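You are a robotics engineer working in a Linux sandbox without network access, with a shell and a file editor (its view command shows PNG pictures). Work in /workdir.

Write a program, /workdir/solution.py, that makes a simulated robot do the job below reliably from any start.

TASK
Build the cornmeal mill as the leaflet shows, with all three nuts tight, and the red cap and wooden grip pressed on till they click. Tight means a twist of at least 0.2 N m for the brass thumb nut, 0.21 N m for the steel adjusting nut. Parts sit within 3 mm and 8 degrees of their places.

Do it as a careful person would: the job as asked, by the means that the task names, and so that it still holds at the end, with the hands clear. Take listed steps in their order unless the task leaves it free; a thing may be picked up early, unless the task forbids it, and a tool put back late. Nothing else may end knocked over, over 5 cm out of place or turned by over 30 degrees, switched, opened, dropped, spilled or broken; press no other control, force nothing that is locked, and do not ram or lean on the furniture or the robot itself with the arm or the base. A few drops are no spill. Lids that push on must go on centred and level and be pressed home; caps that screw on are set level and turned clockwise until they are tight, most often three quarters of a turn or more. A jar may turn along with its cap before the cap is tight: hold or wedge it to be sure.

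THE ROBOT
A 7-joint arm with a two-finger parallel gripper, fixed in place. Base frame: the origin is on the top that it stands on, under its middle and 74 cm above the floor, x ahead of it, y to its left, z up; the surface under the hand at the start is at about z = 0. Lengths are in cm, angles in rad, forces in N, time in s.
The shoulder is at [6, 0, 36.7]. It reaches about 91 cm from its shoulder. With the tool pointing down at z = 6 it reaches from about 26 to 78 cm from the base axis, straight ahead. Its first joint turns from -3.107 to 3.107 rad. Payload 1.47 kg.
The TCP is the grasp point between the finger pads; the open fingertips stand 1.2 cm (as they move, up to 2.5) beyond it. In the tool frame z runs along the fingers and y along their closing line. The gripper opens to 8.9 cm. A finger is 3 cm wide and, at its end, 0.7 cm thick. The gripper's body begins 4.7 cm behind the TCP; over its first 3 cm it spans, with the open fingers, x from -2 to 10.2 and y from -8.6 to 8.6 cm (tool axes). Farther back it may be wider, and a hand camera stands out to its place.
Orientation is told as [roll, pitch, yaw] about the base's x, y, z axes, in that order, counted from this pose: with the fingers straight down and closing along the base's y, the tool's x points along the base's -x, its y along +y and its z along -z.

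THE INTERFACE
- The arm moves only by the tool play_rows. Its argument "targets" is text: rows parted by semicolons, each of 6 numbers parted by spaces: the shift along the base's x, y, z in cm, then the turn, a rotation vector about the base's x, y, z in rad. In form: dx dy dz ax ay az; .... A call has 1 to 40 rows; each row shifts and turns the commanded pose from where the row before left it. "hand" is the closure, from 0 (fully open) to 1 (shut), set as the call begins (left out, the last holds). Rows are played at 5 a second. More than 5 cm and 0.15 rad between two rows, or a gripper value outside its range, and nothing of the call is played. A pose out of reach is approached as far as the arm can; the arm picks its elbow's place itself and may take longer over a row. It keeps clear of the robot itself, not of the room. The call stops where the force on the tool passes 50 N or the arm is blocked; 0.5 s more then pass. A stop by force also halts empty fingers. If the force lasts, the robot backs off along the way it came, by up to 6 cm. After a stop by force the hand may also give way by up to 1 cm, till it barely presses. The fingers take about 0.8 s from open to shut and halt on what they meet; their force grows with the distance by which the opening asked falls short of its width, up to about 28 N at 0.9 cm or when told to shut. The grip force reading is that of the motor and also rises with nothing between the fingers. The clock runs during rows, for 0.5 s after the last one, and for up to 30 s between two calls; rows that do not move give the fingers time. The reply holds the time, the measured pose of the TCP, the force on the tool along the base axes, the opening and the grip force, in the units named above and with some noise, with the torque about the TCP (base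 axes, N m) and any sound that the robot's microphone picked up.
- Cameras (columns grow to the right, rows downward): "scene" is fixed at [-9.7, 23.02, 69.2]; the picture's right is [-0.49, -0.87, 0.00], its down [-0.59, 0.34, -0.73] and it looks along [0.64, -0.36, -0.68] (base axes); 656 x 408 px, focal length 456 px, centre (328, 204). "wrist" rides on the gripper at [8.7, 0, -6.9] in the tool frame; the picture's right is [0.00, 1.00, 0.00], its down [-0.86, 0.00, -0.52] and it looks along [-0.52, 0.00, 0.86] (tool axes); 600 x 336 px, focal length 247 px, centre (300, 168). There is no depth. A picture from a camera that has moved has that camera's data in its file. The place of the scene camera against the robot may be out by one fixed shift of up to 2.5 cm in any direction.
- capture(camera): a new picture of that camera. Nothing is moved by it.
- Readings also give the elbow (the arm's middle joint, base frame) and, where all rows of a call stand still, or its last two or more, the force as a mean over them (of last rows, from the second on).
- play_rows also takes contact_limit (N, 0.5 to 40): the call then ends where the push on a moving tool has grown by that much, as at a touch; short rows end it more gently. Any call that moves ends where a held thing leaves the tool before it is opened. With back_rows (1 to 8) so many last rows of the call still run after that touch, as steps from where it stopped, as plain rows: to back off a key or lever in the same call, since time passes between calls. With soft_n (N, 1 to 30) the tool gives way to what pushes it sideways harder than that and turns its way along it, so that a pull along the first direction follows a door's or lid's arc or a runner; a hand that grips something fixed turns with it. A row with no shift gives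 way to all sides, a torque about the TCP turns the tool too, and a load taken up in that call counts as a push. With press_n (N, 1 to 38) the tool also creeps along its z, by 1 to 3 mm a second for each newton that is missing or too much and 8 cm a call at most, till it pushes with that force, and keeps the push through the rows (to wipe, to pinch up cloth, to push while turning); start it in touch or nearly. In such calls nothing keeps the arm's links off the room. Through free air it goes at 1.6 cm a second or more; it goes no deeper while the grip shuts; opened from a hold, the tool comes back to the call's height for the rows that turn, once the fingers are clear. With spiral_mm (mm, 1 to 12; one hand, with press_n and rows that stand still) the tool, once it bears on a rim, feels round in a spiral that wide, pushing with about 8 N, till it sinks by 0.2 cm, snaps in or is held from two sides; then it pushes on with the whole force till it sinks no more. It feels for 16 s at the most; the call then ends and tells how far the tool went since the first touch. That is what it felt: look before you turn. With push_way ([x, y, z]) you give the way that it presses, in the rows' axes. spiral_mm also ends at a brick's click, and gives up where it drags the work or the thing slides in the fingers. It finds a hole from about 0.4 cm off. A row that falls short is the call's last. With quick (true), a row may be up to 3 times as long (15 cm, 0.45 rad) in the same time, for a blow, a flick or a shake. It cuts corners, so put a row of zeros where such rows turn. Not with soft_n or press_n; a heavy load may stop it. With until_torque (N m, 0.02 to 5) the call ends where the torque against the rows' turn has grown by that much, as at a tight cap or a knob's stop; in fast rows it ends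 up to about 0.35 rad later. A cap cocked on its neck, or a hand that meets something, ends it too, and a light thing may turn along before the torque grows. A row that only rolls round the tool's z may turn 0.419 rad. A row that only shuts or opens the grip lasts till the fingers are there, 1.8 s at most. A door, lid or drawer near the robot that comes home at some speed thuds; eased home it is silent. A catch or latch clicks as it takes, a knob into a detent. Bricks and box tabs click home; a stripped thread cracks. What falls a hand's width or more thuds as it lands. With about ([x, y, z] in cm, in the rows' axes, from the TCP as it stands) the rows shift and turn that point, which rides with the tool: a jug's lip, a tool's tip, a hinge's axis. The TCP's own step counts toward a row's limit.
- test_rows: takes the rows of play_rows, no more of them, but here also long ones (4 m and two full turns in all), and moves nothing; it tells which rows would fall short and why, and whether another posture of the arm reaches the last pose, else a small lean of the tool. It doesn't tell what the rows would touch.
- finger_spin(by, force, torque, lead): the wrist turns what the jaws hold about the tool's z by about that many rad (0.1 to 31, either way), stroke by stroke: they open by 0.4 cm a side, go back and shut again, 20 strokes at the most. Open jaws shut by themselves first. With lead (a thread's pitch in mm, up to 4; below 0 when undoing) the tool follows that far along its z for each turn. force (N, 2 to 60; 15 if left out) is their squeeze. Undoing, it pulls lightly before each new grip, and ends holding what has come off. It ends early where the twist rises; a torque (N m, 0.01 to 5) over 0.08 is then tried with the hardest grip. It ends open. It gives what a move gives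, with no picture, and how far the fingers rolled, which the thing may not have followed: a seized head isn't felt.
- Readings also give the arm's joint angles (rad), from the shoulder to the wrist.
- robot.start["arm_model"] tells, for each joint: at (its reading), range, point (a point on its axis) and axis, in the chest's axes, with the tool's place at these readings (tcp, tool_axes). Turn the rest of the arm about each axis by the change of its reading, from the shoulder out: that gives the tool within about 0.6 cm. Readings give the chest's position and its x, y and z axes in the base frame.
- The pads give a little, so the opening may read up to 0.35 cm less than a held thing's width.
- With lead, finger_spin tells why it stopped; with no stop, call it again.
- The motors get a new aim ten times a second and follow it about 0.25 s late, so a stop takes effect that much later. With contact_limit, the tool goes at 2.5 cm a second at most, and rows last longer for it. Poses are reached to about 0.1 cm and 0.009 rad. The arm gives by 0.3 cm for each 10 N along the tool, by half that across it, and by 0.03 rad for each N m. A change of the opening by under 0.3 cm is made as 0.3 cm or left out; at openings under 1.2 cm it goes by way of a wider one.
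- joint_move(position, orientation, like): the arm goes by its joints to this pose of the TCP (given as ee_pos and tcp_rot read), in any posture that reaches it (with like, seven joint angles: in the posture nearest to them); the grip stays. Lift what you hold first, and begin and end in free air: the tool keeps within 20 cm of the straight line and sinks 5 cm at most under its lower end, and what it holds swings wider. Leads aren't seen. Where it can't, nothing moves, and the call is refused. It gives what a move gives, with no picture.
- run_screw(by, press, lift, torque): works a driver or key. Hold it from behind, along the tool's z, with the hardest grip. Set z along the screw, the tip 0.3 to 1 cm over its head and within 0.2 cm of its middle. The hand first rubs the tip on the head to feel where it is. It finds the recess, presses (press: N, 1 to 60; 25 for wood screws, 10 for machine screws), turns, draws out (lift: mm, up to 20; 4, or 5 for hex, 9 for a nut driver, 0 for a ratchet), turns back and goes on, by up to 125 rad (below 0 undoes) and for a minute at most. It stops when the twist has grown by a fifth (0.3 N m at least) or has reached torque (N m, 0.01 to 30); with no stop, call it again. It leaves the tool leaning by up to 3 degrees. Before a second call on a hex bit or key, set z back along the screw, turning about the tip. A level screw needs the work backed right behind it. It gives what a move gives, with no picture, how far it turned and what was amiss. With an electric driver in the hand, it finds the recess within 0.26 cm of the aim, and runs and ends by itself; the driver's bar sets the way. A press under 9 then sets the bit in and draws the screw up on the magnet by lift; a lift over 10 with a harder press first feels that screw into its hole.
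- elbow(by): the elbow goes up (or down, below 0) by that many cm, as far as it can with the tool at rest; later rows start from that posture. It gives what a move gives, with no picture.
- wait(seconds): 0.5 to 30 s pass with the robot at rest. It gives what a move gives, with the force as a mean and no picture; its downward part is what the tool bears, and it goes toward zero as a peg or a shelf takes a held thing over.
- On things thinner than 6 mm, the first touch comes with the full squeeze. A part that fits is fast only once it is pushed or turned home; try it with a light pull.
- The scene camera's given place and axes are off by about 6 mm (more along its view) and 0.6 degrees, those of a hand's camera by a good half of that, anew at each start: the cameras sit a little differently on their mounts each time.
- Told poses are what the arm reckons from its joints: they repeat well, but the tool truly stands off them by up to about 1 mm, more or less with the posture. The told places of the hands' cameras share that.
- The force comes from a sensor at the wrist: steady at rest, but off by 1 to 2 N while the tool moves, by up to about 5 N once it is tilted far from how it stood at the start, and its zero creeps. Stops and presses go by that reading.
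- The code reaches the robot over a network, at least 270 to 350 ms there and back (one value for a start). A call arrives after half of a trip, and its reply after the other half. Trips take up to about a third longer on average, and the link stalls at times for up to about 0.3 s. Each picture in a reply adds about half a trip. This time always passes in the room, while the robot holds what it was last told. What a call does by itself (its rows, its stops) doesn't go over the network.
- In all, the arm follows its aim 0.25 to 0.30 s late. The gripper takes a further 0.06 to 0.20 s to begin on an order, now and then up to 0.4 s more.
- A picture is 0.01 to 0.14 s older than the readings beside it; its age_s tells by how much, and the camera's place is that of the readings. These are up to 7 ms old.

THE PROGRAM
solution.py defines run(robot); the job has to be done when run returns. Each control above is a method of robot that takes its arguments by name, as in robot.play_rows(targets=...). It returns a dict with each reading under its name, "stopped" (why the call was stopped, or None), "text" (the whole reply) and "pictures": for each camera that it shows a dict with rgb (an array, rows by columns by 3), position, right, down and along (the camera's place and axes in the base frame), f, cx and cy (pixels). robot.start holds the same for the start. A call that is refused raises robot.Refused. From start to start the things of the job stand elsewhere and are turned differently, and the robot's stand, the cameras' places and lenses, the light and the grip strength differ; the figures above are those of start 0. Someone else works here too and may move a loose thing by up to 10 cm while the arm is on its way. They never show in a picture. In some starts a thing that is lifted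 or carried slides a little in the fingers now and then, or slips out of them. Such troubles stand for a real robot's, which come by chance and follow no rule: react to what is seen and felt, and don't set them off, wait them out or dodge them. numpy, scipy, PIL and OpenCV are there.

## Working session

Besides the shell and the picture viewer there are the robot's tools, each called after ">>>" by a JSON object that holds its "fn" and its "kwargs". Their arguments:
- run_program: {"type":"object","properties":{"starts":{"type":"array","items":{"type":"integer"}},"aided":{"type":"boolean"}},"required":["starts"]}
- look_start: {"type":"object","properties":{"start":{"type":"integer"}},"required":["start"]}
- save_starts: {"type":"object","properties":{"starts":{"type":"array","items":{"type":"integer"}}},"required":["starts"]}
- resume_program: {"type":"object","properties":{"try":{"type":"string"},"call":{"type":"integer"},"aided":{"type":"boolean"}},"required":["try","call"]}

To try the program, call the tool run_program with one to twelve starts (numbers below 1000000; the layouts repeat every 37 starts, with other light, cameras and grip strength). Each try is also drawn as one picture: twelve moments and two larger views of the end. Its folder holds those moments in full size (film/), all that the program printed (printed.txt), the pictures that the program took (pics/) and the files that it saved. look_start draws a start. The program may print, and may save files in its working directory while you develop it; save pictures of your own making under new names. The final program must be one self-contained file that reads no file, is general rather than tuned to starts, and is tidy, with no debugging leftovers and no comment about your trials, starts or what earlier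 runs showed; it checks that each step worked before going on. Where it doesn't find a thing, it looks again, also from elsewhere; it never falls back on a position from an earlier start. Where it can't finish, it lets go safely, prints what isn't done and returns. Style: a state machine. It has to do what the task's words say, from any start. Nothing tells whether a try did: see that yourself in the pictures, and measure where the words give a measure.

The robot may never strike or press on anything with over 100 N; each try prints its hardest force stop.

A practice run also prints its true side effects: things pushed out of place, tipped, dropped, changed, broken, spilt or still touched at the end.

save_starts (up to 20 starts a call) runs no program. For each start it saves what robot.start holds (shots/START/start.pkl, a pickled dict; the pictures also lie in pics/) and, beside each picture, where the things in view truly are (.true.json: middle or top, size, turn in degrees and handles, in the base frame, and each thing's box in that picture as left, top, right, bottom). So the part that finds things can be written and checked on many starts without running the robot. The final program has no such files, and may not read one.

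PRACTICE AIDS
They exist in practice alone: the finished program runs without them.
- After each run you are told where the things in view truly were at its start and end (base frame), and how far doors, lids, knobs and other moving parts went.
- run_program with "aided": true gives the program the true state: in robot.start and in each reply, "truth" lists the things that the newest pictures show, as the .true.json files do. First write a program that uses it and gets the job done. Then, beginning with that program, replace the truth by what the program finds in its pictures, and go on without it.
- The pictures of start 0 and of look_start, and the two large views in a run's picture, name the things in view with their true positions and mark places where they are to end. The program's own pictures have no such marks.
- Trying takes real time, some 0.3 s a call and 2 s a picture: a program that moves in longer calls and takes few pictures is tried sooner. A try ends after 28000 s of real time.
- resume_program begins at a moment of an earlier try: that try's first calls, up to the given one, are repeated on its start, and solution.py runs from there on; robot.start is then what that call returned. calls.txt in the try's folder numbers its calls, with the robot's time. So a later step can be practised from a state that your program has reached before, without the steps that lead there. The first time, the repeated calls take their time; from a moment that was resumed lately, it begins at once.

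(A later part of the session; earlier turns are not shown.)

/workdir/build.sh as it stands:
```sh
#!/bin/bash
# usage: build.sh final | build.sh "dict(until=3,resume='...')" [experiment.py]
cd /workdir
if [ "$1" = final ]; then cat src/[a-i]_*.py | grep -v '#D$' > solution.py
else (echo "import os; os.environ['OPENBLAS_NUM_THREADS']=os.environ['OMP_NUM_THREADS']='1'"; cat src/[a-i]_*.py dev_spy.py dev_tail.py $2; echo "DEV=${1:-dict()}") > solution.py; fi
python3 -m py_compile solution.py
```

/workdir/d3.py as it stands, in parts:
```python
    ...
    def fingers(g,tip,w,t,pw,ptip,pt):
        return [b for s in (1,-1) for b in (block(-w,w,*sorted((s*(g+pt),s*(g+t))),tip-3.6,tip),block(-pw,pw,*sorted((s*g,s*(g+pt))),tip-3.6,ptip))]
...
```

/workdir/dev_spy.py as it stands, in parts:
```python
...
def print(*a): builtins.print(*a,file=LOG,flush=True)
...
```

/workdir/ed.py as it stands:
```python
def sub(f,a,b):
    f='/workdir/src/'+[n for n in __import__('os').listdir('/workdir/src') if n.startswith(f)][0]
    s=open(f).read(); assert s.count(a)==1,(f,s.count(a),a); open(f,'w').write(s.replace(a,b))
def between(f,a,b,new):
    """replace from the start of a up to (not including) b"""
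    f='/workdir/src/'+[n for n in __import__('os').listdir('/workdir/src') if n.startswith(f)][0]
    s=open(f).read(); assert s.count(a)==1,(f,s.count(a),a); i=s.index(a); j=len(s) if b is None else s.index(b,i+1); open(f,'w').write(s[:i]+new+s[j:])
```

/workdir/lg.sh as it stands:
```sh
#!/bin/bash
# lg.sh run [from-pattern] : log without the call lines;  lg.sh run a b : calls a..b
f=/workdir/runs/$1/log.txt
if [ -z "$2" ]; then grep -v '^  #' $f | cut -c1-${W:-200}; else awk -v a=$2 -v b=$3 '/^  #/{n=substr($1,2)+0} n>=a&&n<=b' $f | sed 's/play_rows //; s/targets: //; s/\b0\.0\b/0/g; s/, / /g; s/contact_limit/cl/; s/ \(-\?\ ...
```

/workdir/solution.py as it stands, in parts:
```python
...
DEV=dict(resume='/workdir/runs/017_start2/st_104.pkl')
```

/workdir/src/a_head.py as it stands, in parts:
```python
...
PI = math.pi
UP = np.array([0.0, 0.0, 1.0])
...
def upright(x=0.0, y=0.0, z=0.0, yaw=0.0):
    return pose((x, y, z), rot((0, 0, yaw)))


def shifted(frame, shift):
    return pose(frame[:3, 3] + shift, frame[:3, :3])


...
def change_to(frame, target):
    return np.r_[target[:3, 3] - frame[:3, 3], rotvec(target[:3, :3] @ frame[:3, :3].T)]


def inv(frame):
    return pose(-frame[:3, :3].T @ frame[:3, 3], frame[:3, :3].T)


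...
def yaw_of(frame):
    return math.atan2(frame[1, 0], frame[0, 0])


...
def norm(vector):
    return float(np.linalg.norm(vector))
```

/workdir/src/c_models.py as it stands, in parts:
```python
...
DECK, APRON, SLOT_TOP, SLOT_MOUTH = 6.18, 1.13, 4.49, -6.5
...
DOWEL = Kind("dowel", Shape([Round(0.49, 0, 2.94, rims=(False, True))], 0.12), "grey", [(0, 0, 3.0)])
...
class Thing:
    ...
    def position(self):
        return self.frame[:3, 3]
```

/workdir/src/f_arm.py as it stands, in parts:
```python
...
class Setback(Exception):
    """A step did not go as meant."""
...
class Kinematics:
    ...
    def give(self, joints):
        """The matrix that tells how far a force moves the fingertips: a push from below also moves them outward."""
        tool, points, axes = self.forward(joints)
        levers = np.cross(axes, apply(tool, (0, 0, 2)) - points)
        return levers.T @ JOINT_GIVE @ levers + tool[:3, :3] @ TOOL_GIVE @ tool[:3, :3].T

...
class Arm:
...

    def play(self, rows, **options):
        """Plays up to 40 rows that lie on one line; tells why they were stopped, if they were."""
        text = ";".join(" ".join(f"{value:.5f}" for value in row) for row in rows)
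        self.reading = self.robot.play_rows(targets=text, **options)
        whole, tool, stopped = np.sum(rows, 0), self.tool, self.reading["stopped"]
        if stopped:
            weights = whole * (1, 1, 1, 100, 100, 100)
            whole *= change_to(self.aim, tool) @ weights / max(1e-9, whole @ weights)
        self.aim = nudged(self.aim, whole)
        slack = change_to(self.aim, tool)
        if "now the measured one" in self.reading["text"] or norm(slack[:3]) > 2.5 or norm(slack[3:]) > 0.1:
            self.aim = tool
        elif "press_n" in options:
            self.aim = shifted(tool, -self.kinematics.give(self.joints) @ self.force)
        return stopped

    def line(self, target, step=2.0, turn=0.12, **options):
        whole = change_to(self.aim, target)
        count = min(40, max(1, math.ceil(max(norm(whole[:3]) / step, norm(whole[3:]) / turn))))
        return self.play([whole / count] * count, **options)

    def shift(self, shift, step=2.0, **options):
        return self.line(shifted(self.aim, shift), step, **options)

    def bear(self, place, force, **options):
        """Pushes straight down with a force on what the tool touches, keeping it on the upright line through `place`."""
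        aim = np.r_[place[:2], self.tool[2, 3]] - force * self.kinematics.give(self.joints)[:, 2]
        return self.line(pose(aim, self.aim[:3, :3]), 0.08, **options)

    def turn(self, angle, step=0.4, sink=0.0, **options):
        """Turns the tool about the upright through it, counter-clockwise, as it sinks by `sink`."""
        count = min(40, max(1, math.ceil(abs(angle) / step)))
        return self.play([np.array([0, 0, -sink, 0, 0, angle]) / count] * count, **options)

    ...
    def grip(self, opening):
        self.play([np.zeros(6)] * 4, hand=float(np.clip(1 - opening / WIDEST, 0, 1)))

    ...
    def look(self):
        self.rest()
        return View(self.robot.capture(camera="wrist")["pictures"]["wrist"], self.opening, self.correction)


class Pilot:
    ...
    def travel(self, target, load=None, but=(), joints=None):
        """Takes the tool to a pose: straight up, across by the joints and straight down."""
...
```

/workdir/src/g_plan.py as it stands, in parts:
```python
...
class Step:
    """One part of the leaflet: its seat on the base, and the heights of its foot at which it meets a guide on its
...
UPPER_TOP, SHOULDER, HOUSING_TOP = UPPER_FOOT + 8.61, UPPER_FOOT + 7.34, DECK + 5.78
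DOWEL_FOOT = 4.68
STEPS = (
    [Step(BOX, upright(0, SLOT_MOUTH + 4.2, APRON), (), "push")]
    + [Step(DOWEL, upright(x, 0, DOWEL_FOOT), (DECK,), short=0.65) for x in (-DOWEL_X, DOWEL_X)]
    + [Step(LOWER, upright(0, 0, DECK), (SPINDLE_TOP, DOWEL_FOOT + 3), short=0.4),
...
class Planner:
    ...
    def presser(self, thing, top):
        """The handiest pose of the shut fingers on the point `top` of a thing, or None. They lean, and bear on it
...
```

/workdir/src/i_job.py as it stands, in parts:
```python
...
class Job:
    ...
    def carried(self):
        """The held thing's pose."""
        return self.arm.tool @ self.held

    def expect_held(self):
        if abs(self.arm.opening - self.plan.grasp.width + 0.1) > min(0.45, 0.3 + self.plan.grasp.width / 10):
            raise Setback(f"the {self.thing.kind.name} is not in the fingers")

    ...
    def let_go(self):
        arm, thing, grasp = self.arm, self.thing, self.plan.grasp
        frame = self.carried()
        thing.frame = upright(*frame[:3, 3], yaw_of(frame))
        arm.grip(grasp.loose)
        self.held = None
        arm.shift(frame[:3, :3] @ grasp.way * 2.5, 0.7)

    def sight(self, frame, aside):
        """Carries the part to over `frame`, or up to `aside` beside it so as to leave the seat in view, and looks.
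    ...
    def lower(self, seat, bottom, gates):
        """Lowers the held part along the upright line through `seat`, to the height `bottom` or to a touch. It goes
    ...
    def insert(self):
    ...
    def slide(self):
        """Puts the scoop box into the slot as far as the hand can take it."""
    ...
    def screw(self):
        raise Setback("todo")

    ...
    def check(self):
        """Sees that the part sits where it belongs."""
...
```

```bash
cd /workdir && cat src/h_*.py src/i_*.py dev_spy.py dev_tail.py; cat x2.py
```

```text
# ---------------------------------------------------------------- looking round

OVERVIEWS = ((34, 1.0, 0.1), (40, 0.65, 0.6), (40, -0.1, 0.6), (34, 0.0, 0.1))
SIDE_VIEWS = ((36, 1.7, 0.5), (36, -0.9, 0.5))
# twist, tilt and roll of the hand, the camera's distance, the base's offset in the picture, and the opening
ROUND_VIEWS = ((-2.4, 0, 0, 31, 0, 8.9), (-1.5, -0.4, 0, 30, 7, 8.9), (-0.7, 0.3, 0, 33, -9, 5.3),
               (0, 0, 0.35, 31, 0, 5.3), (0.9, 0.5, 0, 30, 0, 2.7), (2.3, -0.3, 0, 31, -6, 8.9))


class Scout:
    """Takes the camera to where it sees things, and keeps the world up to date."""

    def __init__(self, pilot):
        self.pilot, self.arm, self.world = pilot, pilot.arm, pilot.world

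    def view_from(self, radius, heading, tilt):
        place = ARM_AXIS + (radius * math.cos(heading), radius * math.sin(heading), 35)
        self.pilot.travel(pose(place, hand_axes(heading + PI, tilt)))
        return self.arm.look()

    def view_of(self, point, distance, twist=0.0, tilts=(0.5, 0.7, 0.3, 0.9, 0.0), roll=0.0, aside=0.0, above=0.0):
        """A list with a view of the point, or an empty one if there is no room for that."""
        for extra in (0, 4, 8):
            for tilt in tilts:
                spot = self.pilot.viewpoint(point, distance + extra, twist, tilt, roll, aside, above)
                if spot:
                    self.pilot.travel(spot[0], joints=spot[1])
                    return [self.arm.look()]
        return []

    def survey(self):
        """Finds the base, calibrates the camera on it, and finds everything else."""
        arm, world = self.arm, self.world
        world.things = []
        arm.shift(max(0.0, 35 - arm.tool[2, 3]) * UP, 4.0, hand=1.0)
        views = [self.view_from(*spot) for spot in OVERVIEWS]
        if not world.search([BASE], views):
            views += [self.view_from(*spot) for spot in SIDE_VIEWS]
            if not world.search([BASE], views):
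                raise Setback("the mill base is not in sight")
        base = world.first(BASE)
        world.search([LEAFLET], views, base.position, 40)
        around_base = []
        for twist, tilt, roll, distance, aside, opening in ROUND_VIEWS:
            arm.grip(opening)
            around_base += self.view_of(base.position + 8 * UP, distance, twist, (tilt,), roll, aside)
        frame, arm.correction, agreed = calibrate(base.frame, around_base)
        if len(around_base) < 4 or agreed < 0.55:
            raise Setback("the pictures of the mill base do not agree")
        base.frame, world.things = upright(*frame[:2, 3], 0, yaw_of(frame)), [base]
        for view in views + around_base:
            view.correct(arm.correction)
        world.search([LEAFLET], views + around_base, base.position, 40)
        world.search(list(TRAYS), views + around_base)
        arm.grip(0)
        for thing in world.all(*TRAYS):
            views += self.view_of(thing.position, 38, 0.0, above=7) + self.view_of(thing.position, 30, 0.6, above=4)
        world.search(PARTS + [RACK], views)
        self.find_dowels(views, 2)

    def find_dowels(self, views, count):
        for rack in self.world.all(RACK):
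            rated = [self.world.rate(DOWEL, rack.frame @ upright(x, 0, 0.3), views) for x in (-2.5, 2.5)]
            rated = [(sureness, frame) for sureness, frame in rated if sureness > SURE
                     and all(norm(frame[:3, 3] - other.position) > 1 for other in self.world.all(DOWEL))]
            self.world.things += [Thing(DOWEL, frame) for _, frame in sorted(rated, key=lambda r: -r[0])[:count]]

    def seek(self, kind, near=None):
        """Looks for a thing that is missing: first round the place where it was, then everywhere."""
        world, views = self.world, []
        self.arm.grip(0)
        spots = [(near, 30, twist) for twist in (0.0, 1.2, -1.2) if near is not None]
        spots += [(thing.position, 34, twist) for twist in (-0.7, 1.3) for thing in world.all(*TRAYS, BASE)]
        for point, distance, twist in spots:
            views += self.view_of(point, distance, twist, above=5)
            if kind is DOWEL:
                self.find_dowels(views[-3:], 1)
            elif views:
                world.search([kind], views[-3:])
            if any(not thing.fitted for thing in world.all(kind)):
                return True
        return kind is not DOWEL and bool(world.search([kind], [self.view_from(*spot) for spot in OVERVIEWS]))

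    def confirm(self, thing, view):
        """Brings a thing's pose up to date from a view. A thing that has gone from there is looked for round
        about in that view, and forgotten if it is not found. Tells whether it was where it was thought to be."""
        world = self.world
        sureness, frame = world.rate(thing.kind, thing.frame, [view], (thing,))
        print('confirm', thing.kind.name, round(sureness, 2), frame[:3, 3] - thing.position, wrap(yaw_of(frame) - yaw_of(thing.frame)))  #D
        if sureness > 0.38 and norm(frame[:3, 3] - thing.position) < 0.7:
            thing.frame = frame
            return True
        world.things.remove(thing)
        if thing.kind is not DOWEL:
            world.search([thing.kind], [view], thing.position, 14)
        return False


# ---------------------------------------------------------------- the job

class Job:
    """A state machine: each state is a method that does its part and names the next state."""

    def __init__(self, robot):
        self.arm, self.world = Arm(robot), World()
        self.pilot = Pilot(self.arm, self.arm.kinematics, self.world)
        self.planner, self.scout = Planner(self.pilot), Scout(self.pilot)
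        self.done, self.setbacks, self.last_seen = 0, 0, None
        self.thing = self.plan = self.held = self.view = self.seat = None

    def run(self, state="survey"):
        while state != "stop":
            try:
                print('==', state, self.step.kind.name if self.done < len(STEPS) else '')  #D
                hook(self, state)  #D
                state = getattr(self, state)()
            except Setback as setback:
                print(f"{state}: {setback}")
                raise  #D

    @property
    def step(self):
        return STEPS[self.done]

    @property
    def base(self):
        return self.world.first(BASE)

    @property
    def load(self):
        return self.thing.kind.shape, self.held

    def carried(self):
        """The held thing's pose."""
        return self.arm.tool @ self.held

    def expect_held(self):
        if abs(self.arm.opening - self.plan.grasp.width + 0.1) > min(0.45, 0.3 + self.plan.grasp.width / 10):
            raise Setback(f"the {self.thing.kind.name} is not in the fingers")

    def survey(self):
        self.scout.survey()
        return "choose"

    def choose(self):
        """Plans how to take the next part to its seat, or else to a handier place."""
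        if self.done == len(STEPS):
            return "stop"
        loose = [thing for thing in self.world.all(self.step.kind) if not thing.fitted]
        if not loose:
            return "seek"
        for planning in (lambda thing: self.planner.to_seat(thing, thing.frame, self.step),
                         lambda thing: self.planner.parking(thing, self.step)):
            for self.thing in loose:
                self.plan = planning(self.thing)
                if self.plan:
                    return "approach"
        raise Setback(f"the {self.step.kind.name} can't be reached")

    def seek(self):
        if not self.scout.seek(self.step.kind, self.last_seen):
            raise Setback(f"the {self.step.kind.name} is not in sight")
        return "choose"

    def approach(self):
        """Hovers over the part and sees that it is still there."""
        thing, grasp = self.thing, self.plan.grasp
        self.last_seen = thing.position
        self.arm.grip(grasp.loose)
        self.pilot.travel(thing.frame @ shifted(grasp.frame, 6 * grasp.way))
        self.view = self.arm.look()
        return "grasp" if self.scout.confirm(thing, self.view) else "choose"

    def grasp(self):
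        arm, thing, grasp = self.arm, self.thing, self.plan.grasp
        above = thing.frame @ shifted(grasp.frame, min(2.5, thing.kind.height + 0.6) * grasp.way)
        if arm.line(above, 1.0, contact_limit=6) or arm.line(thing.frame @ grasp.frame, 0.3, contact_limit=5):
            raise Setback(f"the fingers met something on their way to the {thing.kind.name}")
        arm.grip(0)
        self.expect_held()
        view = arm.look()
        self.held = measure_hold(thing, grasp, self.view, view, self.world.screens(thing))
        print('held', (inv(grasp.frame) - self.held)[:3, 3], rotvec(self.held[:3, :3] @ grasp.frame[:3, :3]))  #D
        arm.shift((3.0 if thing.kind is DOWEL else 2.5) * UP, 0.5)
        self.expect_held()
        return "park" if self.plan.parking else "slide" if thing.kind is BOX else "aim"

    def carry(self, frame):
        self.pilot.travel(frame @ inv(self.held), self.load, (self.thing,))
        self.expect_held()

    def park(self):
        """Sets the part down at a handier place."""
        spot = self.plan.poses[-1]
        self.carry(shifted(spot, 2.5 * UP))
        self.lower(spot, spot[2, 3] - 0.3, ())
        self.let_go()
        return "choose"

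    def let_go(self):
        arm, thing, grasp = self.arm, self.thing, self.plan.grasp
        frame = self.carried()
        thing.frame = upright(*frame[:3, 3], yaw_of(frame))
        arm.grip(grasp.loose)
        self.held = None
        arm.shift(frame[:3, :3] @ grasp.way * 2.5, 0.7)

    def sight(self, frame, aside):
        """Carries the part to over `frame`, or up to `aside` beside it so as to leave the seat in view, and looks.
        Returns the base's pose as it appears from there."""
        thing, tool = self.thing, frame @ inv(self.held)
        back = np.cross(tool[:3, 1], UP)
        back *= np.sign(back @ (tool[:3, 3] - apply(tool, CAMERA_MOUNT[:3, 3]))) / norm(back)
        obstacles, spot = self.pilot.obstacles((thing,)), frame
        for distance in np.arange(aside, 0, -1.0)[::-1]:
            joints = self.pilot.kinematics.solve(shifted(tool, distance * back))
            if joints is None or self.pilot.room_at(joints, round(self.arm.opening, 1), self.load, obstacles) < 0.8:
                break
            spot = shifted(frame, distance * back)
        self.carry(spot)
        self.view = view = self.arm.look()
        self.held = track_hold(thing.kind, self.held, view)
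        thing.frame = view.tool @ self.held
        seen, agreed, _ = locate(BASE, self.base.frame, [view], self.world.screens(self.base), 0.1, 0.005, 0.05, 0.002)
        print('base', round(agreed, 2), seen[:3, 3] - self.base.position, rotvec(seen[:3, :3] @ self.base.frame[:3, :3].T))  #D
        if agreed < 0.35:
            raise Setback("the mill base is not where it was")
        return seen

    def aim(self):
        """Finds the seat exactly, and brings the part over it."""
        step, arm = self.step, self.arm
        over, last = self.plan.poses
        seen = self.sight(shifted(over, 1.0 * UP), min(step.kind.shape.high[1], 3.5) + 1.5)
        gate = step.gates[0] if step.kind is LOWER else step.gates[-1]
        point, yaw = apply(seen, (*step.seat[:2, 3], gate)), yaw_of(last) + yaw_of(seen) - yaw_of(self.base.frame)
        if step.rider:
            rider = self.world.first(step.rider[0])
            guess = seen @ inv(self.base.frame) @ rider.frame
            frame, agreed, _ = locate(rider.kind, guess, [self.view], self.world.screens(rider), 0.15, 0.15)
            print('rider', round(agreed, 2), frame[:3, 3] - guess[:3, 3], wrap(yaw_of(frame) - yaw_of(guess)))  #D
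            point = apply(frame @ step.rider[1], (0, 0, gate - rider.position[2]))
            if step.kind is CRANK:
                yaw += wrap(yaw_of(frame) - yaw, UPPER.period)
        self.seat = upright(*point[:2], point[2] - gate + step.seat[2, 3], yaw)
        arm.line(shifted(self.seat, (over[2, 3] - step.seat[2, 3] + 1.0) * UP) @ inv(self.held), 1.0)
        return "insert"

    def lower(self, seat, bottom, gates):
        """Lowers the held part along the upright line through `seat`, to the height `bottom` or to a touch. It goes
        slowly through each gate. Tells whether it touched."""
        arm = self.arm

        def tool_at(height):
            return shifted(seat, (height - seat[2, 3]) * UP) @ inv(self.held)

        for gate in [gate for gate in gates if bottom < gate < self.carried()[2, 3] + 0.05] + [bottom + 0.3]:
            if self.carried()[2, 3] > gate + 0.45 and arm.line(tool_at(gate + 0.3), 0.45, contact_limit=5):
                return True
            if arm.line(tool_at(max(bottom, gate - 0.5)), 0.08, contact_limit=3.5):
                return True
        return False

    def insert(self):
        step, seat = self.step, self.seat
        gates = [gate + seat[2, 3] - step.seat[2, 3] for gate in step.gates]
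        goal = seat[2, 3] + step.short
        for _ in range(4):
            touched = self.lower(seat, goal - (0.0 if step.short else 0.3), gates)
            self.expect_held()
            height = self.carried()[2, 3]
            print('lowered', touched, round(height - seat[2, 3], 2), self.carried()[:2, 3] - seat[:2, 3], self.arm.force)  #D
            if height < goal + 0.3 or step.finish in ("screw", "press"):
                return "screw" if step.finish == "screw" else "release"
            self.arm.play([np.zeros(6)] * 2, press_n=6, spiral_mm=3, push_way=[0, 0, -1])
            now = self.carried()
            print('spiral', now[:3, 3] - seat[:3, 3])  #D
            if now[2, 3] < height - 0.15:
                seat = upright(*now[:2, 3], seat[2, 3], yaw_of(now))
            if now[2, 3] < goal + 0.3:
                return "release"
        raise Setback(f"the {step.kind.name} does not go on")

    def slide(self):
        """Puts the scoop box into the slot as far as the hand can take it."""
        arm = self.arm
        self.sight(shifted(self.plan.poses[0], 9.0 * UP), 0.0)
        first, *others = [frame @ inv(self.held) for frame in self.plan.poses]
        stopped = arm.line(shifted(first, 2 * UP), 1.0, contact_limit=5) or arm.line(first, 0.4, contact_limit=5)
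        for tool in others:
            stopped = stopped or arm.line(tool, 0.3, contact_limit=5)
        if stopped and norm(arm.tool[:3, 3] - others[-1][:3, 3]) > 0.5:
            raise Setback("the scoop box does not go into the slot")
        return "release"

    def release(self):
        self.let_go()
        return self.step.finish

    def push(self):
        """Pushes the scoop box home with shut fingers."""
        arm, base = self.arm, self.base.frame
        start, end = (inv(base) @ self.thing.frame)[1, 3] - KNOB_END - 0.7, self.step.seat[1, 3] - KNOB_END
        others, options = self.pilot.obstacles((self.thing,)), []
        for turn in range(4):
            axes = hand_axes(turn * PI / 2)
            half = PAD_HALF if turn % 2 else 0.7
            tools = [base @ pose((0, y - half, 2.0 + fingertip(0)), axes) for y in (start, end + 0.03)]
            options.append((sum(self.planner.strain(tool, (0.0,), others, 3.0) for tool in tools), turn, tools))
        cost, _, (first, last) = min(options)
        if cost == math.inf:
            raise Setback("there is no room to push the scoop box")
        arm.grip(0)
        self.pilot.travel(shifted(first, 2.5 * UP))
        arm.line(first, 0.5, contact_limit=5)
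        way = base[:3, 1]
        if not arm.line(shifted(last, -0.5 * way), 0.3, contact_limit=8):
            arm.line(last, 0.06, contact_limit=8)
        print('pushed', apply(inv(last), arm.tool[:3, 3]))  #D
        arm.shift(-0.8 * way, 0.4)
        arm.shift(3 * UP)
        return "check"

    def screw(self):
        raise Setback("todo")

    def press(self):
        raise Setback("todo")

    def check(self):
        """Sees that the part sits where it belongs."""
        step, thing, arm = self.step, self.thing, self.arm
        guess = self.base.frame @ step.seat
        thing.frame = upright(*guess[:3, 3], yaw_of(thing.frame))
        clear = max(SPINDLE_TOP + 3.0 + 2.5 - arm.tool[2, 3], 0)
        arm.shift(min(clear, 6) * UP)
        view = arm.look()
        frame, agreed, share = locate(thing.kind, thing.frame, [view], self.world.screens(thing), 0.3, 0.1, 0.3)
        print('check', round(agreed, 2), round(share, 2), (inv(guess) @ frame)[:3, 3], wrap(yaw_of(frame) - yaw_of(guess), thing.kind.period or 1))  #D
        thing.fitted = True
        self.done += 1
        return "choose"


def run(robot):
    Job(robot).run()
import builtins,pickle,traceback,os,time
np.set_printoptions(suppress=True,precision=3,linewidth=200)
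cv2.setNumThreads(1)
LOG=open('log.txt','w')
def print(*a): builtins.print(*a,file=LOG,flush=True)
class Spy:
    def __init__(s,r):
        s.r=r; s.start=r.start; s.Refused=r.Refused; s.n=0; s.pics=[]; s.truth={}; s.now=[]; s.known=set(); s.opening=r.start.get('opening'); s.note(r.start)
    def note(s,x):
        for t in x.get('truth') or []: s.truth[(t['name'],tuple(t['centre']))]=t
        if x.get('truth'): s.now=x['truth']
    def moved(s):
        out=[]
        for t in s.now:
            k=(t['name'],tuple(t['centre']),t['yaw'],t['tilt'])
            if k not in s.known and s.n>1: out.append(f"{t['name'].split()[-1]}{t['centre']} y{t['yaw']:.0f} t{t['tilt']} z{t['foot_top_z'][0]}")
            s.known.add(k)
        return '|| '+'; '.join(out) if out else ''
    def __getattr__(s,name):
        def call(**k):
            s.n+=1
            try: x=getattr(s.r,name)(**k)
            except s.r.Refused as e: print(f'  #{s.n}',name,k,'REFUSED',e); raise
            s.note(x)
            if name=='capture': s.pics.append((x['pictures']['wrist'],s.opening)); print(f'  #{s.n} capture'); return x
            s.opening=x['opening']
            if 'targets' in k:
                rows=np.array([r.split() for r in k['targets'].split(';')],float); k=dict(k,targets=(len(rows),rows.sum(0).round(3).tolist()))
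            if name=='joint_move': k={'like':np.round(k['like'],2).tolist()}
            extra=[l for l in x['text'].split('\n') if not l.startswith(('time_s','ee_pos','tcp_rot','wrist_force','moment','opening','finger_force','joint angles','elbow','chest','truth','joints allow','mean force','stopped'))]
            print(f'  #{s.n} t{x["time_s"]}',name,str(k).replace("'",''),'->',x['ee_pos'],x['tcp_rot'],'F',x['wrist_force'],'M',x['moment'],'o',x['opening'],x['finger_force'],x['joint angles'] if name=='joint_move' else '',(x['stopped'] or '').replace('the force on the tool changed by as much as was asked; the commanded pose now lies on the row\'s line as far along as the tool got','touch'),' '.join(extra).replace('the force on the tool changed by as much as was asked; the commanded pose now lies on the row\'s line as far along as the tool got','touch')[:400],s.moved())
            return x
        return call


def hook(job,state):
    if state=='choose' or state in DEV.get('save',()):
        th=job.world.things
        pickle.dump(dict(state=state,things=[(t.kind.name,t.frame,t.fitted) for t in th],cor=job.arm.correction,kin=job.pilot.kinematics.__dict__,done=job.done,
            thing=th.index(job.thing) if job.thing in th else None,held=job.held,seat=job.seat,joints=job.arm.joints,plan=job.plan and (job.plan.grasp.__dict__,job.plan.poses,job.plan.parking,job.plan.stroke),aim=job.arm.aim),open(f'st_{job.arm.robot.n}.pkl','wb'))
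        print('saved',job.arm.robot.n,'cpu',round(time.process_time()))
    if state=='choose' and job.done>=DEV.get('until',99): raise Done()
class Done(Exception): pass
def run(robot):
    robot=Spy(robot); state='survey'
    if DEV.get('resume'):
        S=pickle.load(open(DEV['resume'],'rb')); robot.n=int(DEV['resume'].split('st_')[-1][:-4])
        global Kinematics
        K=Kinematics.__new__(Kinematics); K.__dict__=S['kin']; Kinematics=lambda s:K
        job=Job(robot); job.arm.rest()
        kinds={k.name:k for k in globals().values() if isinstance(k,Kind)}
        for n,F,f in S['things']:
            job.world.things.append(Thing(kinds[n],F)); job.world.things[-1].fitted=f
        job.arm.correction=S["cor"]; job.arm.aim=S.get("aim",job.arm.aim); job.done=S['done']; state=S['state']; job.held=S['held']; job.seat=S['seat']
        if S['thing'] is not None: job.thing=job.world.things[S['thing']]
        if S['plan']:
            g=Grasp.__new__(Grasp); g.__dict__=S['plan'][0]; job.plan=Plan(g,*S['plan'][1:])
    else: job=Job(robot)
    try:
        if 'experiment' in globals(): experiment(job)
        else: job.run(state)
    except Done: pass
    except Exception:
        print(traceback.format_exc(limit=-3)); DEV["save"]=("end",); hook(job,"end")
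    print('cpu',round(time.process_time()))
    pickle.dump(dict(pics=robot.pics,truth=list(robot.truth.values()),now=robot.now,world=[(t.kind.name,t.frame) for t in job.world.things],cor=job.arm.correction,start={k:v for k,v in robot.start.items() if k!='pictures'}),open('survey.pkl','wb'))
def experiment(job):
    arm=job.arm; seat=job.seat; F0=arm.force
    def at(h): return shifted(seat,(h-seat[2,3])*UP)@inv(job.held)
    arm.line(at(6.3),.3); arm.line(at(4.8),.1,contact_limit=4); p=arm.aim[:3,3]
    for f in (8,12,15,15): arm.bear(p,f)
    job.let_go()
    T=job.planner.presser(job.thing,seat[:3,3]+3*UP)
    job.pilot.travel(shifted(T,3*UP),but=(job.thing,)); arm.grip(0)
    arm.line(shifted(T,1.6*UP),.4,contact_limit=4); arm.line(T,.06,contact_limit=4); p=T[:3,3]
    for f in (8,14,18,22,26,26,30,30,34,34,38,38,42,42):
        arm.bear(p,f)
    arm.bear(p,25)
    for k in range(8): arm.bear(p+[.15*math.cos(k*PI/2),.15*math.sin(k*PI/2),0],25)
    arm.bear(p,25); arm.bear(p,0)
    arm.shift(3*UP); arm.look()
```

```bash
cd /workdir && W=300 ./lg.sh 021_start2 100 140; ls runs; ls start0 start0/pics; ls *.png | head -40
```

```text
  #105 t185.3 wait {seconds: .5} -> [47.26 24.31 11.69] [0 -.403 1.759] F [0.8 .2 -.5] M [-0.01 .11 .05] o 1.01 28.3    || base[48.4 28.0 10.3] y101 t0 z0.0; box[50.1 28.2 2.6] y101 t0 z1.2; dowel[16.0 40.5 2.2] y0 t0 z0.7; dowel[46.9 25.9 9.2] y-154 t1 z7.7; burr[16.5 32.5 1.3] y0 t0 z0.4; bearing[
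  #106 t187.1 {(5 [0 0 -1.418])} -> [47.31 24.34 10.25] [0.002 -.403 1.759] F [0.4 .4 -.3] M [-0.04 .05 .02] o 1.01 27.8    || dowel[47.0 25.9 7.8] y-154 t1 z6.3
  #107 t189.0 {(15 [0 0 -1.5]) cl: 4} -> [47.34 24.33 10.02] [0.002 -.403 1.759] F [0.5 .3 .5] M [-0.03 .08 .04] o 1.01 27.9  stopped in row 5: the force on the tool changed by as much as was asked; the commanded pose now lies on the row's line as far along as the tool got  || dowel[47.0 25.9 7.6] y
  #108 t191.1 {(6 [-0.193 -.048 -.419])} -> [47.33 24.32 9.98] [-0.003 -.407 1.761] F [-0.1 -.2 7.2] M [0.03 .1 .04] o 1.01 27.8    || dowel[47.0 25.9 7.5] y-154 t1 z6.0
  #109 t192.7 {(4 [-0.096 -.024 -.249])} -> [47.25 24.3 9.84] [-0.009 -.407 1.762] F [1.5 .3 7.6] M [0.07 .03 .01] o 1.01 28.5    || dowel[46.9 25.9 7.4] y-154 t0 z5.9
  #110 t194.3 {(4 [-0.072 -.017 -.294])} -> [47.26 24.29 9.81] [-0.007 -.41 1.763] F [-0.8 -1.1 13.3] M [0.11 .13 .04] o 1.01 28.0    || dowel[46.9 25.9 7.4] y-154 t1 z5.9
  #111 t195.3 {(1 [0.001 -0 -.028])} -> [47.26 24.29 9.81] [-0.007 -.41 1.763] F [-0.7 -1.0 13.3] M [0.11 .14 .05] o 1.01 27.7    
  #112 t197.8 {(4 [0 0 0]) hand: .7865168539325843} -> [47.26 24.29 9.8] [-0.007 -.41 1.763] F [0.4 .3 .2] M [-0.06 .04 .03] o 1.87 0    
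  #113 t199.4 {(4 [-0.018 -.024 2.5])} -> [46.9 24.16 11.49] [0.002 -.402 1.757] F [0.6 .2 -.3] M [-0.02 .09 .03] o 1.87 0    
  #114 t202.1 {(5 [-0.005 -.062 14.946 -.002 .001 -.003])} -> [46.94 24.12 26.52] [0.002 -.4 1.758] F [0.3 .4 -.3] M [-0.03 .04 .02] o 1.87 0    
  #115 t206.2 joint_move {like: [0.47 .08 .02 2.14 .15 .89 -1.36]} -> [47.26 24.8 26.51] [0 .12 -1.375] F [0.3 .1 .1] M [-0.01 .03 .01] o 1.87 0 [0.333 .087 .168 2.138 .129 .887 -1.347]   
  #116 t208.2 {(5 [0 .001 -13.457])} -> [47.18 24.84 13.01] [-0.002 .121 -1.377] F [0.2 .3 -.1] M [-0.05 .02 0] o 1.87 0    
  #117 t210.2 {(4 [0 0 0]) hand: 1.0} -> [47.2 24.83 13.04] [0 .121 -1.377] F [0.2 .3 -.1] M [-0.05 .02 0] o 0 22.8    
  #118 t211.9 {(4 [0 0 -1.4]) cl: 4} -> [47.19 24.84 11.64] [-0.002 .121 -1.377] F [0.5 0 -.3] M [0.01 .06 0] o 0 22.6    
  #119 t214.9 {(27 [0 0 -1.6]) cl: 4} -> [47.22 24.83 11.23] [0 .121 -1.377] F [0.5 0 .6] M [-0.01 .06 .01] o 0 21.8  stopped in row 11: the force on the tool changed by as much as was asked; the commanded pose now lies on the row's line as far along as the tool got  || dowel[47.0 25.9 7.4] y-154 t1
  #120 t217.1 {(7 [-0.2 -.091 -.446])} -> [47.2 24.8 11.21] [0.005 .124 -1.377] F [0.5 .4 6.9] M [0.04 .08 0] o 0 22.4    
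  #121 t218.9 {(5 [-0.15 -.067 -.355])} -> [47.17 24.75 11.18] [0.009 .126 -1.377] F [0.4 -.7 12.0] M [0.07 .12 .01] o 0 22.3    || dowel[47.0 25.9 7.3] y-154 t1 z5.8
  #122 t220.5 {(4 [-0.1 -.044 -.253])} -> [47.13 24.76 11.05] [0.011 .126 -1.377] F [0.3 -1.3 14.3] M [0.1 .05 0] o 0 21.8    || dowel[46.9 25.9 7.2] y-154 t2 z5.7
  #123 t222.4 {(5 [-0.1 -.045 -.351])} -> [47.15 24.76 10.97] [0.012 .129 -1.377] F [-0.6 -1.5 19.4] M [0.11 .09 .01] o 0 21.7    || dowel[46.9 25.9 7.1] y-154 t2 z5.6
  #124 t224.2 {(5 [-0.101 -.044 -.305])} -> [47.12 24.7 10.91] [0.016 .129 -1.377] F [-0.7 -2.1 22.1] M [0.12 .09 .01] o 0 21.8    || dowel[46.9 25.9 7.1] y-154 t3 z5.5
  #125 t225.2 {(1 [0 .001 -.053])} -> [47.18 24.66 10.78] [0.016 .129 -1.377] F [-0.5 -2.4 22.1] M [0.13 .08 .02] o 0 21.9    || dowel[47.0 25.9 6.9] y-154 t4 z5.4
  #126 t227.0 {(5 [-0.101 -.045 -.352])} -> [47.17 24.66 10.7] [0.017 .129 -1.377] F [-1.6 -3.9 27.7] M [0.09 .12 .03] o 0 22.2    
  #127 t228.3 {(2 [-0.001 -.001 -.082])} -> [47.18 24.66 10.69] [0.017 .129 -1.377] F [-1.4 -3.9 27.5] M [0.1 .12 .03] o 0 22.2    
  #128 t229.9 {(4 [-0.101 -.043 -.232])} -> [47.16 24.67 10.5] [0.021 .131 -1.377] F [-0.3 -3.4 27.8] M [0.11 .05 .02] o 0 21.9    || dowel[47.0 25.9 6.7] y-154 t4 z5.1
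  #129 t231.3 {(3 [0 -.002 -.188])} -> [47.17 24.65 10.3] [0.021 .131 -1.377] F [-0.1 -3.8 27.6] M [0.17 .1 .02] o 0 22.2    || dowel[47.0 25.9 6.5] y-154 t4 z4.9
  #130 t233.4 {(6 [-0.102 -.044 -.419])} -> [47.13 24.65 10.13] [0.026 .133 -1.377] F [0.3 -3.0 31.0] M [0.17 .05 0] o 0 22.0    || dowel[47.0 25.9 6.3] y-154 t4 z4.8
  #131 t234.8 {(3 [0.001 -.002 -.172])} -> [47.13 24.65 10.13] [0.026 .133 -1.377] F [-1.7 -4.4 36.0] M [0.2 .1 0] o 0 22.5    
  #132 t236.4 {(4 [-0.1 -.045 -.221])} -> [47.13 24.65 10.13] [0.028 .135 -1.375] F [-2.4 -4.0 39.7] M [0.21 .15 -.04] o 0 22.3    
  #133 t238.9 {(32 [-0.971 -.361 -2.329])} -> [47.04 24.62 10.16] [0.033 .138 -1.375] F [-0.7 -1.0 1.8] M [0.02 .02 .01] o 0 22.5  stopped in row 9: the force on the tool passed its limit at 52 N (the readings are from after the stop); the commanded pose is now the measured one stops so far: 1 the h
  #134 t243.5 {(19 [-0.452 -.138 -1.383])} -> [47.16 24.66 10.11] [0.045 .145 -1.372] F [-5.2 -4.2 27.4] M [0.16 .25 .04] o 0 22.2   stops so far: 1 the hardest at 52 N || dowel[47.0 25.9 6.3] y-154 t3 z4.8
  #135 t244.8 {(2 [0.149 .003 -.054])} -> [47.24 24.71 10.11] [0.042 .147 -1.37] F [-7.6 -3.7 28.2] M [0.17 .3 .02] o 0 22.6   stops so far: 1 the hardest at 52 N || dowel[47.0 25.9 6.3] y-154 t2 z4.8
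  #136 t246.2 {(3 [-0.151 .151 .002])} -> [47.23 24.72 10.12] [0.047 .145 -1.37] F [-4.0 -4.7 26.5] M [0.13 .18 .1] o 0 22.0   stops so far: 1 the hardest at 52 N 
  #137 t247.6 {(3 [-0.15 -.153 .007])} -> [47.22 24.71 10.12] [0.052 .147 -1.372] F [-1.5 -1.7 24.5] M [0.19 .11 .03] o 0 22.0   stops so far: 1 the hardest at 52 N 
  #138 t249.1 {(3 [0.149 -.148 -.002])} -> [47.22 24.71 10.11] [0.049 .148 -1.37] F [-3.8 -.6 25.4] M [0.22 .18 -.01] o 0 22.4   stops so far: 1 the hardest at 52 N 
  #139 t250.6 {(3 [0.15 .151 -.008])} -> [47.23 24.72 10.11] [0.044 .147 -1.37] F [-6.5 -3.8 27.4] M [0.18 .25 .05] o 0 21.7   stops so far: 1 the hardest at 52 N 
  #140 t252.0 {(3 [-0.15 .149 -.001])} -> [47.22 24.72 10.12] [0.047 .145 -1.37] F [-4.0 -4.7 26.5] M [0.13 .18 .11] o 0 22.2   stops so far: 1 the hardest at 52 N 
002_start2
003_start0
004_start17
005_start17
006_start15
007_start15
007_start17
008_start15
009_start1
009_start14
009_start18
009_start4
009_start9
010_start0
010_start13
010_start15
010_start16
010_start18
010_start2
011_start2
012_start2
013_start2
014_start2
015_start2
016_start2
017_start2
018_start2
019_start2
020_start2
021_start2
start0:
pics

start0/pics:
000_scene.json
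000_scene.png
000_wrist.json
000_wrist.pngls: cannot access '*.png': No such file or directory
```

```bash
cd /workdir && cat > e1.py <<'EOF'
exec(open('/workdir/ed.py').read())
sub('f','''        slack = change_to(self.aim, tool)
        if "now the measured one" in self.reading["text"] or norm(slack[:3]) > 2.5 or norm(slack[3:]) > 0.1:
            self.aim = tool
        elif "press_n" in options:
            self.aim = shifted(tool, -self.kinematics.give(self.joints) @ self.force)
        return stopped
''','''        unloaded = shifted(tool, -self.kinematics.give(self.joints) @ self.force)
        slack = change_to(self.aim, unloaded)
        if "now the measured one" in self.reading["text"] or norm(slack[:3]) > 2.5 or norm(slack[3:]) > 0.15:
            self.aim = tool
        elif "press_n" in options:
            self.aim = unloaded
        return stopped
''')
between('f','    def bear(self','    def turn(','''    def bear(self, place, force):
        """Presses on what the tool touches so as to feel `force`, and stays on the upright line through `place`."""
        level = shifted(place, (self.tool[2, 3] - place[2, 3]) * UP)
        return self.line(shifted(level, -self.kinematics.give(self.joints) @ force), 0.08)

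    def press(self, place, most, floor, idle):
        """Pushes down by stages, till the tool has sunk to the height `floor`, something clicks, or it sinks no more
        under the force `most`. `idle` is the force reading without a touch. Tells whether there was a click."""
        for _ in range(40):
            height, felt = self.tool[2, 3], self.force - idle
            push = min(most, max(0.0, felt[2]) + 4.5)
            stopped = self.bear(place, np.r_[0.6 * felt[:2], push])
            if self.clicked or stopped or self.tool[2, 3] < floor or push == most and self.tool[2, 3] > height - 0.015:
                break
        return self.clicked

''')
sub('f','''    def play(self, rows''','''    @property
    def clicked(self):
        return "click" in self.reading["text"]

    def play(self, rows''')
sub('g','Step(DOWEL, upright(x, 0, DOWEL_FOOT), (DECK,), short=0.65)','Step(DOWEL, upright(x, 0, DOWEL_FOOT), (DECK,), "press", 0.8)')
sub('g','DOWEL_FOOT = 4.68','DOWEL_FOOT = 4.75')
between('i','    def insert(self)','    def slide(self)','''    def insert(self):
        step, seat, arm = self.step, self.seat, self.arm
        gates = [gate + seat[2, 3] - step.seat[2, 3] for gate in step.gates]
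        goal, self.idle = seat[2, 3] + step.short, arm.force
        for _ in range(4):
            touched = self.lower(seat, goal - (0.0 if step.short else 0.3), gates)
            self.expect_held()
            if touched and step.finish == "press":
                arm.press(arm.aim, 14, (shifted(seat, step.short * UP) @ inv(self.held))[2, 3] + 0.2, self.idle)
            height = self.carried()[2, 3]
            print('lowered', touched, round(height - seat[2, 3], 2), self.carried()[:2, 3] - seat[:2, 3], arm.force)  #D
            if step.finish == "screw":
                return "screw"
            if height < (gates[-1] - 0.2 if step.finish == "press" else goal + 0.3):
                return "release"
            arm.play([np.zeros(6)] * 2, press_n=6, spiral_mm=3, push_way=[0, 0, -1])
            now = self.carried()
            print('spiral', now[:3, 3] - seat[:3, 3])  #D
            if now[2, 3] < height - 0.15:
                seat = upright(*now[:2, 3], seat[2, 3], yaw_of(now))
            if now[2, 3] < goal + 0.3:
                return "release"
        raise Setback(f"the {step.kind.name} does not go on")

''')
between('i','    def let_go(self)','    def sight(self','''    def let_go(self):
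        """Opens the fingers without first easing the push, and draws them off the part."""
        arm, thing, grasp = self.arm, self.thing, self.plan.grasp
        frame, tool = self.carried(), arm.tool
        thing.frame = upright(*frame[:3, 3], yaw_of(frame))
        arm.grip(grasp.loose)
        self.held = None
        arm.line(shifted(tool, frame[:3, :3] @ grasp.way * 2.5), 0.7)

''')
between('i','    def screw(self)','    def check(self','''    def screw(self):
        """Turns the nut down, stroke by stroke, till it is tight."""
        arm, plan = self.arm, self.plan
        start = arm.aim
        for _ in range(DEV.get('strokes', 60)):
            stopped = arm.turn(-plan.stroke, 0.4, 0.1 * plan.stroke / (2 * PI), until_torque=0.3)
            if stopped:
                break
            height = arm.tool[2, 3]
            arm.grip(plan.grasp.loose)
            arm.line(shifted(start, (height - start[2, 3]) * UP), turn=0.14)
            arm.grip(0)
            arm.look()  #D
        self.let_go()
        return "check"

    def press(self):
        """Presses the part home with shut fingers."""
        arm, thing, kind = self.arm, self.thing, self.step.kind
        tool = self.planner.presser(thing, self.seat[:3, 3] + kind.height * UP)
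        if tool is None:
            raise Setback(f"there is no room to press the {kind.name}")
        proud = thing.position[2] - self.seat[2, 3]
        self.pilot.travel(shifted(tool, (proud + 2.0) * UP))
        arm.grip(0)
        idle = arm.force
        if not arm.line(shifted(tool, (proud + 0.4) * UP), 0.4, contact_limit=4):
            arm.line(shifted(tool, -0.4 * UP), 0.06, contact_limit=4)
        clicked = arm.press(tool, 42, tool[2, 3] - 0.4, idle)
        print('pressed', clicked, arm.tool[:3, 3] - tool[:3, 3])  #D
        arm.line(shifted(tool, (arm.tool[2, 3] - tool[2, 3]) * UP), 0.3)
        arm.shift(2 * UP)
        return "check"

''')
sub('i','self.view = self.seat = None','self.view = self.seat = self.idle = None')
EOF
python3 e1.py && ./build.sh "dict(until=7,resume='/workdir/runs/013_start2/st_50.pkl',save=('insert','screw','press'))" && grep -n "sound\|micro" runs/*/log.txt | head
```

```text
(no output)
```

>>> {"fn": "resume_program", "kwargs": {"try": "013_start2", "call": 50, "aided": true}}

```text
start 2: the program ran to its end; ended at 471 s after 211 calls; force stops 0; side effects: mill runner is still touched; picture: runs/022_start2/film.png
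truly, at the start (base frame, cm): cornmeal mill base middle [48.4, 28.0, 10.3], turned 101.0 degrees; meal scoop box middle [30.8, 21.6, 1.8], turned 0.0 degrees; steel dowel middle [16.0, 40.5, 2.2], turned 0.0 degrees; steel dowel middle [21.0, 40.5, 2.2], turned 0.0 degrees; lower grinding burr middle [16.5, 32.5, 1.3], turned 0.0 degrees; bronze bearing middle [24.0, 32.5, 0.9], turned 0.0 degrees; upper grinding burr middle [31.2, 38.0, 4.7], turned 0.0 degrees; green burr housing middle [74.5, 39.0, 3.3], turned 0.0 degrees; cream hopper middle [82.2, 28.5, 2.5], turned 0.0 degrees; green crank middle [73.2, 2.2, 1.8], turned 152.0 degrees; black spacer middle [16.0, 18.0, 0.9], turned 0.0 degrees; brass thumb nut middle [16.0, 25.0, 1.3], turned 0.0 degrees; brass thumb nut middle [23.0, 25.0, 1.3], turned 0.0 degrees; steel adjusting nut middle [23.0, 18.0, 1.1], turned 0.0 degrees; red spindle cap middle [68.0, 21.5, 1.3], turned 0.0 degrees; wooden crank grip middle [69.0, 29.0, 2.8], turned 0.0 degrees
truly, at the end (base frame, cm): cornmeal mill base middle [48.4, 28.0, 10.3], turned 101.0 degrees; meal scoop box middle [50.1, 28.3, 2.6], turned 101.0 degrees; lower grinding burr middle [46.7, 27.7, 7.1], turned 101.0 degrees; bronze bearing middle [46.7, 27.7, 8.5], turned -19.0 degrees; upper grinding burr middle [31.2, 37.9, 7.2], turned 0.0 degrees; green burr housing middle [74.5, 39.0, 3.3], turned 0.0 degrees; cream hopper middle [82.2, 28.5, 2.5], turned 0.0 degrees; green crank middle [73.2, 2.2, 1.8], turned 152.0 degrees; black spacer middle [16.0, 18.0, 0.9], turned 0.0 degrees; brass thumb nut middle [16.0, 25.0, 1.3], turned 0.0 degrees; brass thumb nut middle [23.0, 25.0, 1.3], turned 0.0 degrees; steel adjusting nut middle [23.0, 18.0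, 1.1], turned 0.0 degrees; red spindle cap middle [68.0, 21.5, 1.3], turned 0.0 degrees; wooden crank grip middle [69.0, 29.0, 2.8], turned 0.0 degrees; speckled enamel tray middle [24.0, 29.0, 0.8], turned 0.0 degrees; mill leaflet middle [50.0, 54.7, 13.3], turned 0.0 degrees
```

```bash
cd /workdir && ./lg.sh 022_start2 | tail -70
```

```text
held [ 0.021 -0.001  0.043] [-0.    -0.001 -0.004]
== aim dowel
track [-0.125  0.    -0.105 -0.     0.062 -0.   ] (0.44163664143972836, 0.22972972972972974) (0.39778823478800945, 0.22972972972972974)
base 0.86 [-0.029  0.076  0.079] [ 0. -0.  0.]
== insert dowel
saved 159 cpu 5
lowered True 1.0 [-0.014 -0.018] [ 0.5 -0.5  7.8]
== release dowel
== press dowel
saved 165 cpu 5
pressed False [0.066 0.027 0.046]
== check dowel
check 0.67 0.69 [ 0.075 -0.036 -0.035] -0.30546167605100516
== choose lower burr
saved 193 cpu 6
== approach lower burr
confirm lower burr 0.82 [0.021 0.018 0.   ] 0.0004646729103021663
== grasp lower burr
measure [ 0.038 -0.001  0.011 -0.002] (0.8199106865734381, 0.9310344827586207)
held [0.01  0.012 0.049] [ 0.004 -0.001  0.001]
== aim lower burr
track [-0.059  0.004  0.135 -0.    -0.039  0.   ] (0.8475369721405213, 0.927710843373494) (0.8247979152605828, 0.9314285714285714)
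base 0.76 [-0.018  0.094  0.016] [-0.001  0.    -0.001]
== insert lower burr
saved 211 cpu 8
lowered True 14.19 [-0.018 -0.086] [ 0.7 -1.2 -3.3]
spiral [ 0.    -0.153  6.257]
lowered True 1.46 [ 0.088 -0.048] [ 1.5  0.  -3.2]
spiral [ 0.083 -0.019  0.02 ]
== release lower burr
== check lower burr
check 0.86 0.66 [-0.011 -0.045 -0.182] -0.008742841122445943
== choose bearing
saved 222 cpu 8
== approach bearing
confirm bearing 0.88 [-0.021  0.01   0.   ] -1.2878587085651816e-13
== grasp bearing
measure [-0.001 -0.001 -0.001 -0.   ] (0.6859457659015318, 0.9181818181818182)
held [-0.028  0.015 -0.055] [0.004 0.004 0.002]
== aim bearing
track [-0.001  0.004  0.11  -0.001 -0.093 -0.001] (0.8016149540523662, 0.9166666666666666) (0.666817795939916, 0.9181818181818182)
base 0.83 [-0.002  0.032  0.039] [ 0. -0. -0.]
== insert bearing
saved 240 cpu 11
lowered True -0.02 [0.012 0.021] [0.  0.9 1. ]
== release bearing
== check bearing
check 0.84 0.84 [ 0.039 -0.071  0.108] -0.09706387798545002
== choose upper burr
saved 249 cpu 11
== approach upper burr
confirm upper burr 0.72 [-0.036 -0.055 -0.   ] 0.02050715519514945
== grasp upper burr
measure [-0.001 -0.007 -0.003 -0.015] (0.6182453433455032, 0.8450704225352113)
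held [0.037 0.013 0.007] [ 0.001 -0.001  0.003]
== aim upper burr
aim: there is no clear way
Traceback (most recent call last):
  File "solution.py", line 1521, in sight
    self.carry(spot)
    ~~~~~~~~~~^^^^^^
  File "solution.py", line 1489, in carry
    self.pilot.travel(frame @ inv(self.held), self.load, (self.thing,))
    ~~~~~~~~~~~~~~~~~^^^^^^^^^^^^^^^^^^^^^^^^^^^^^^^^^^^^^^^^^^^^^^^^^^
  File "solution.py", line 1027, in travel
    raise Setback("there is no clear way")
<run_path>.Setback: there is no clear way

saved 261 cpu 13
cpu 13
```

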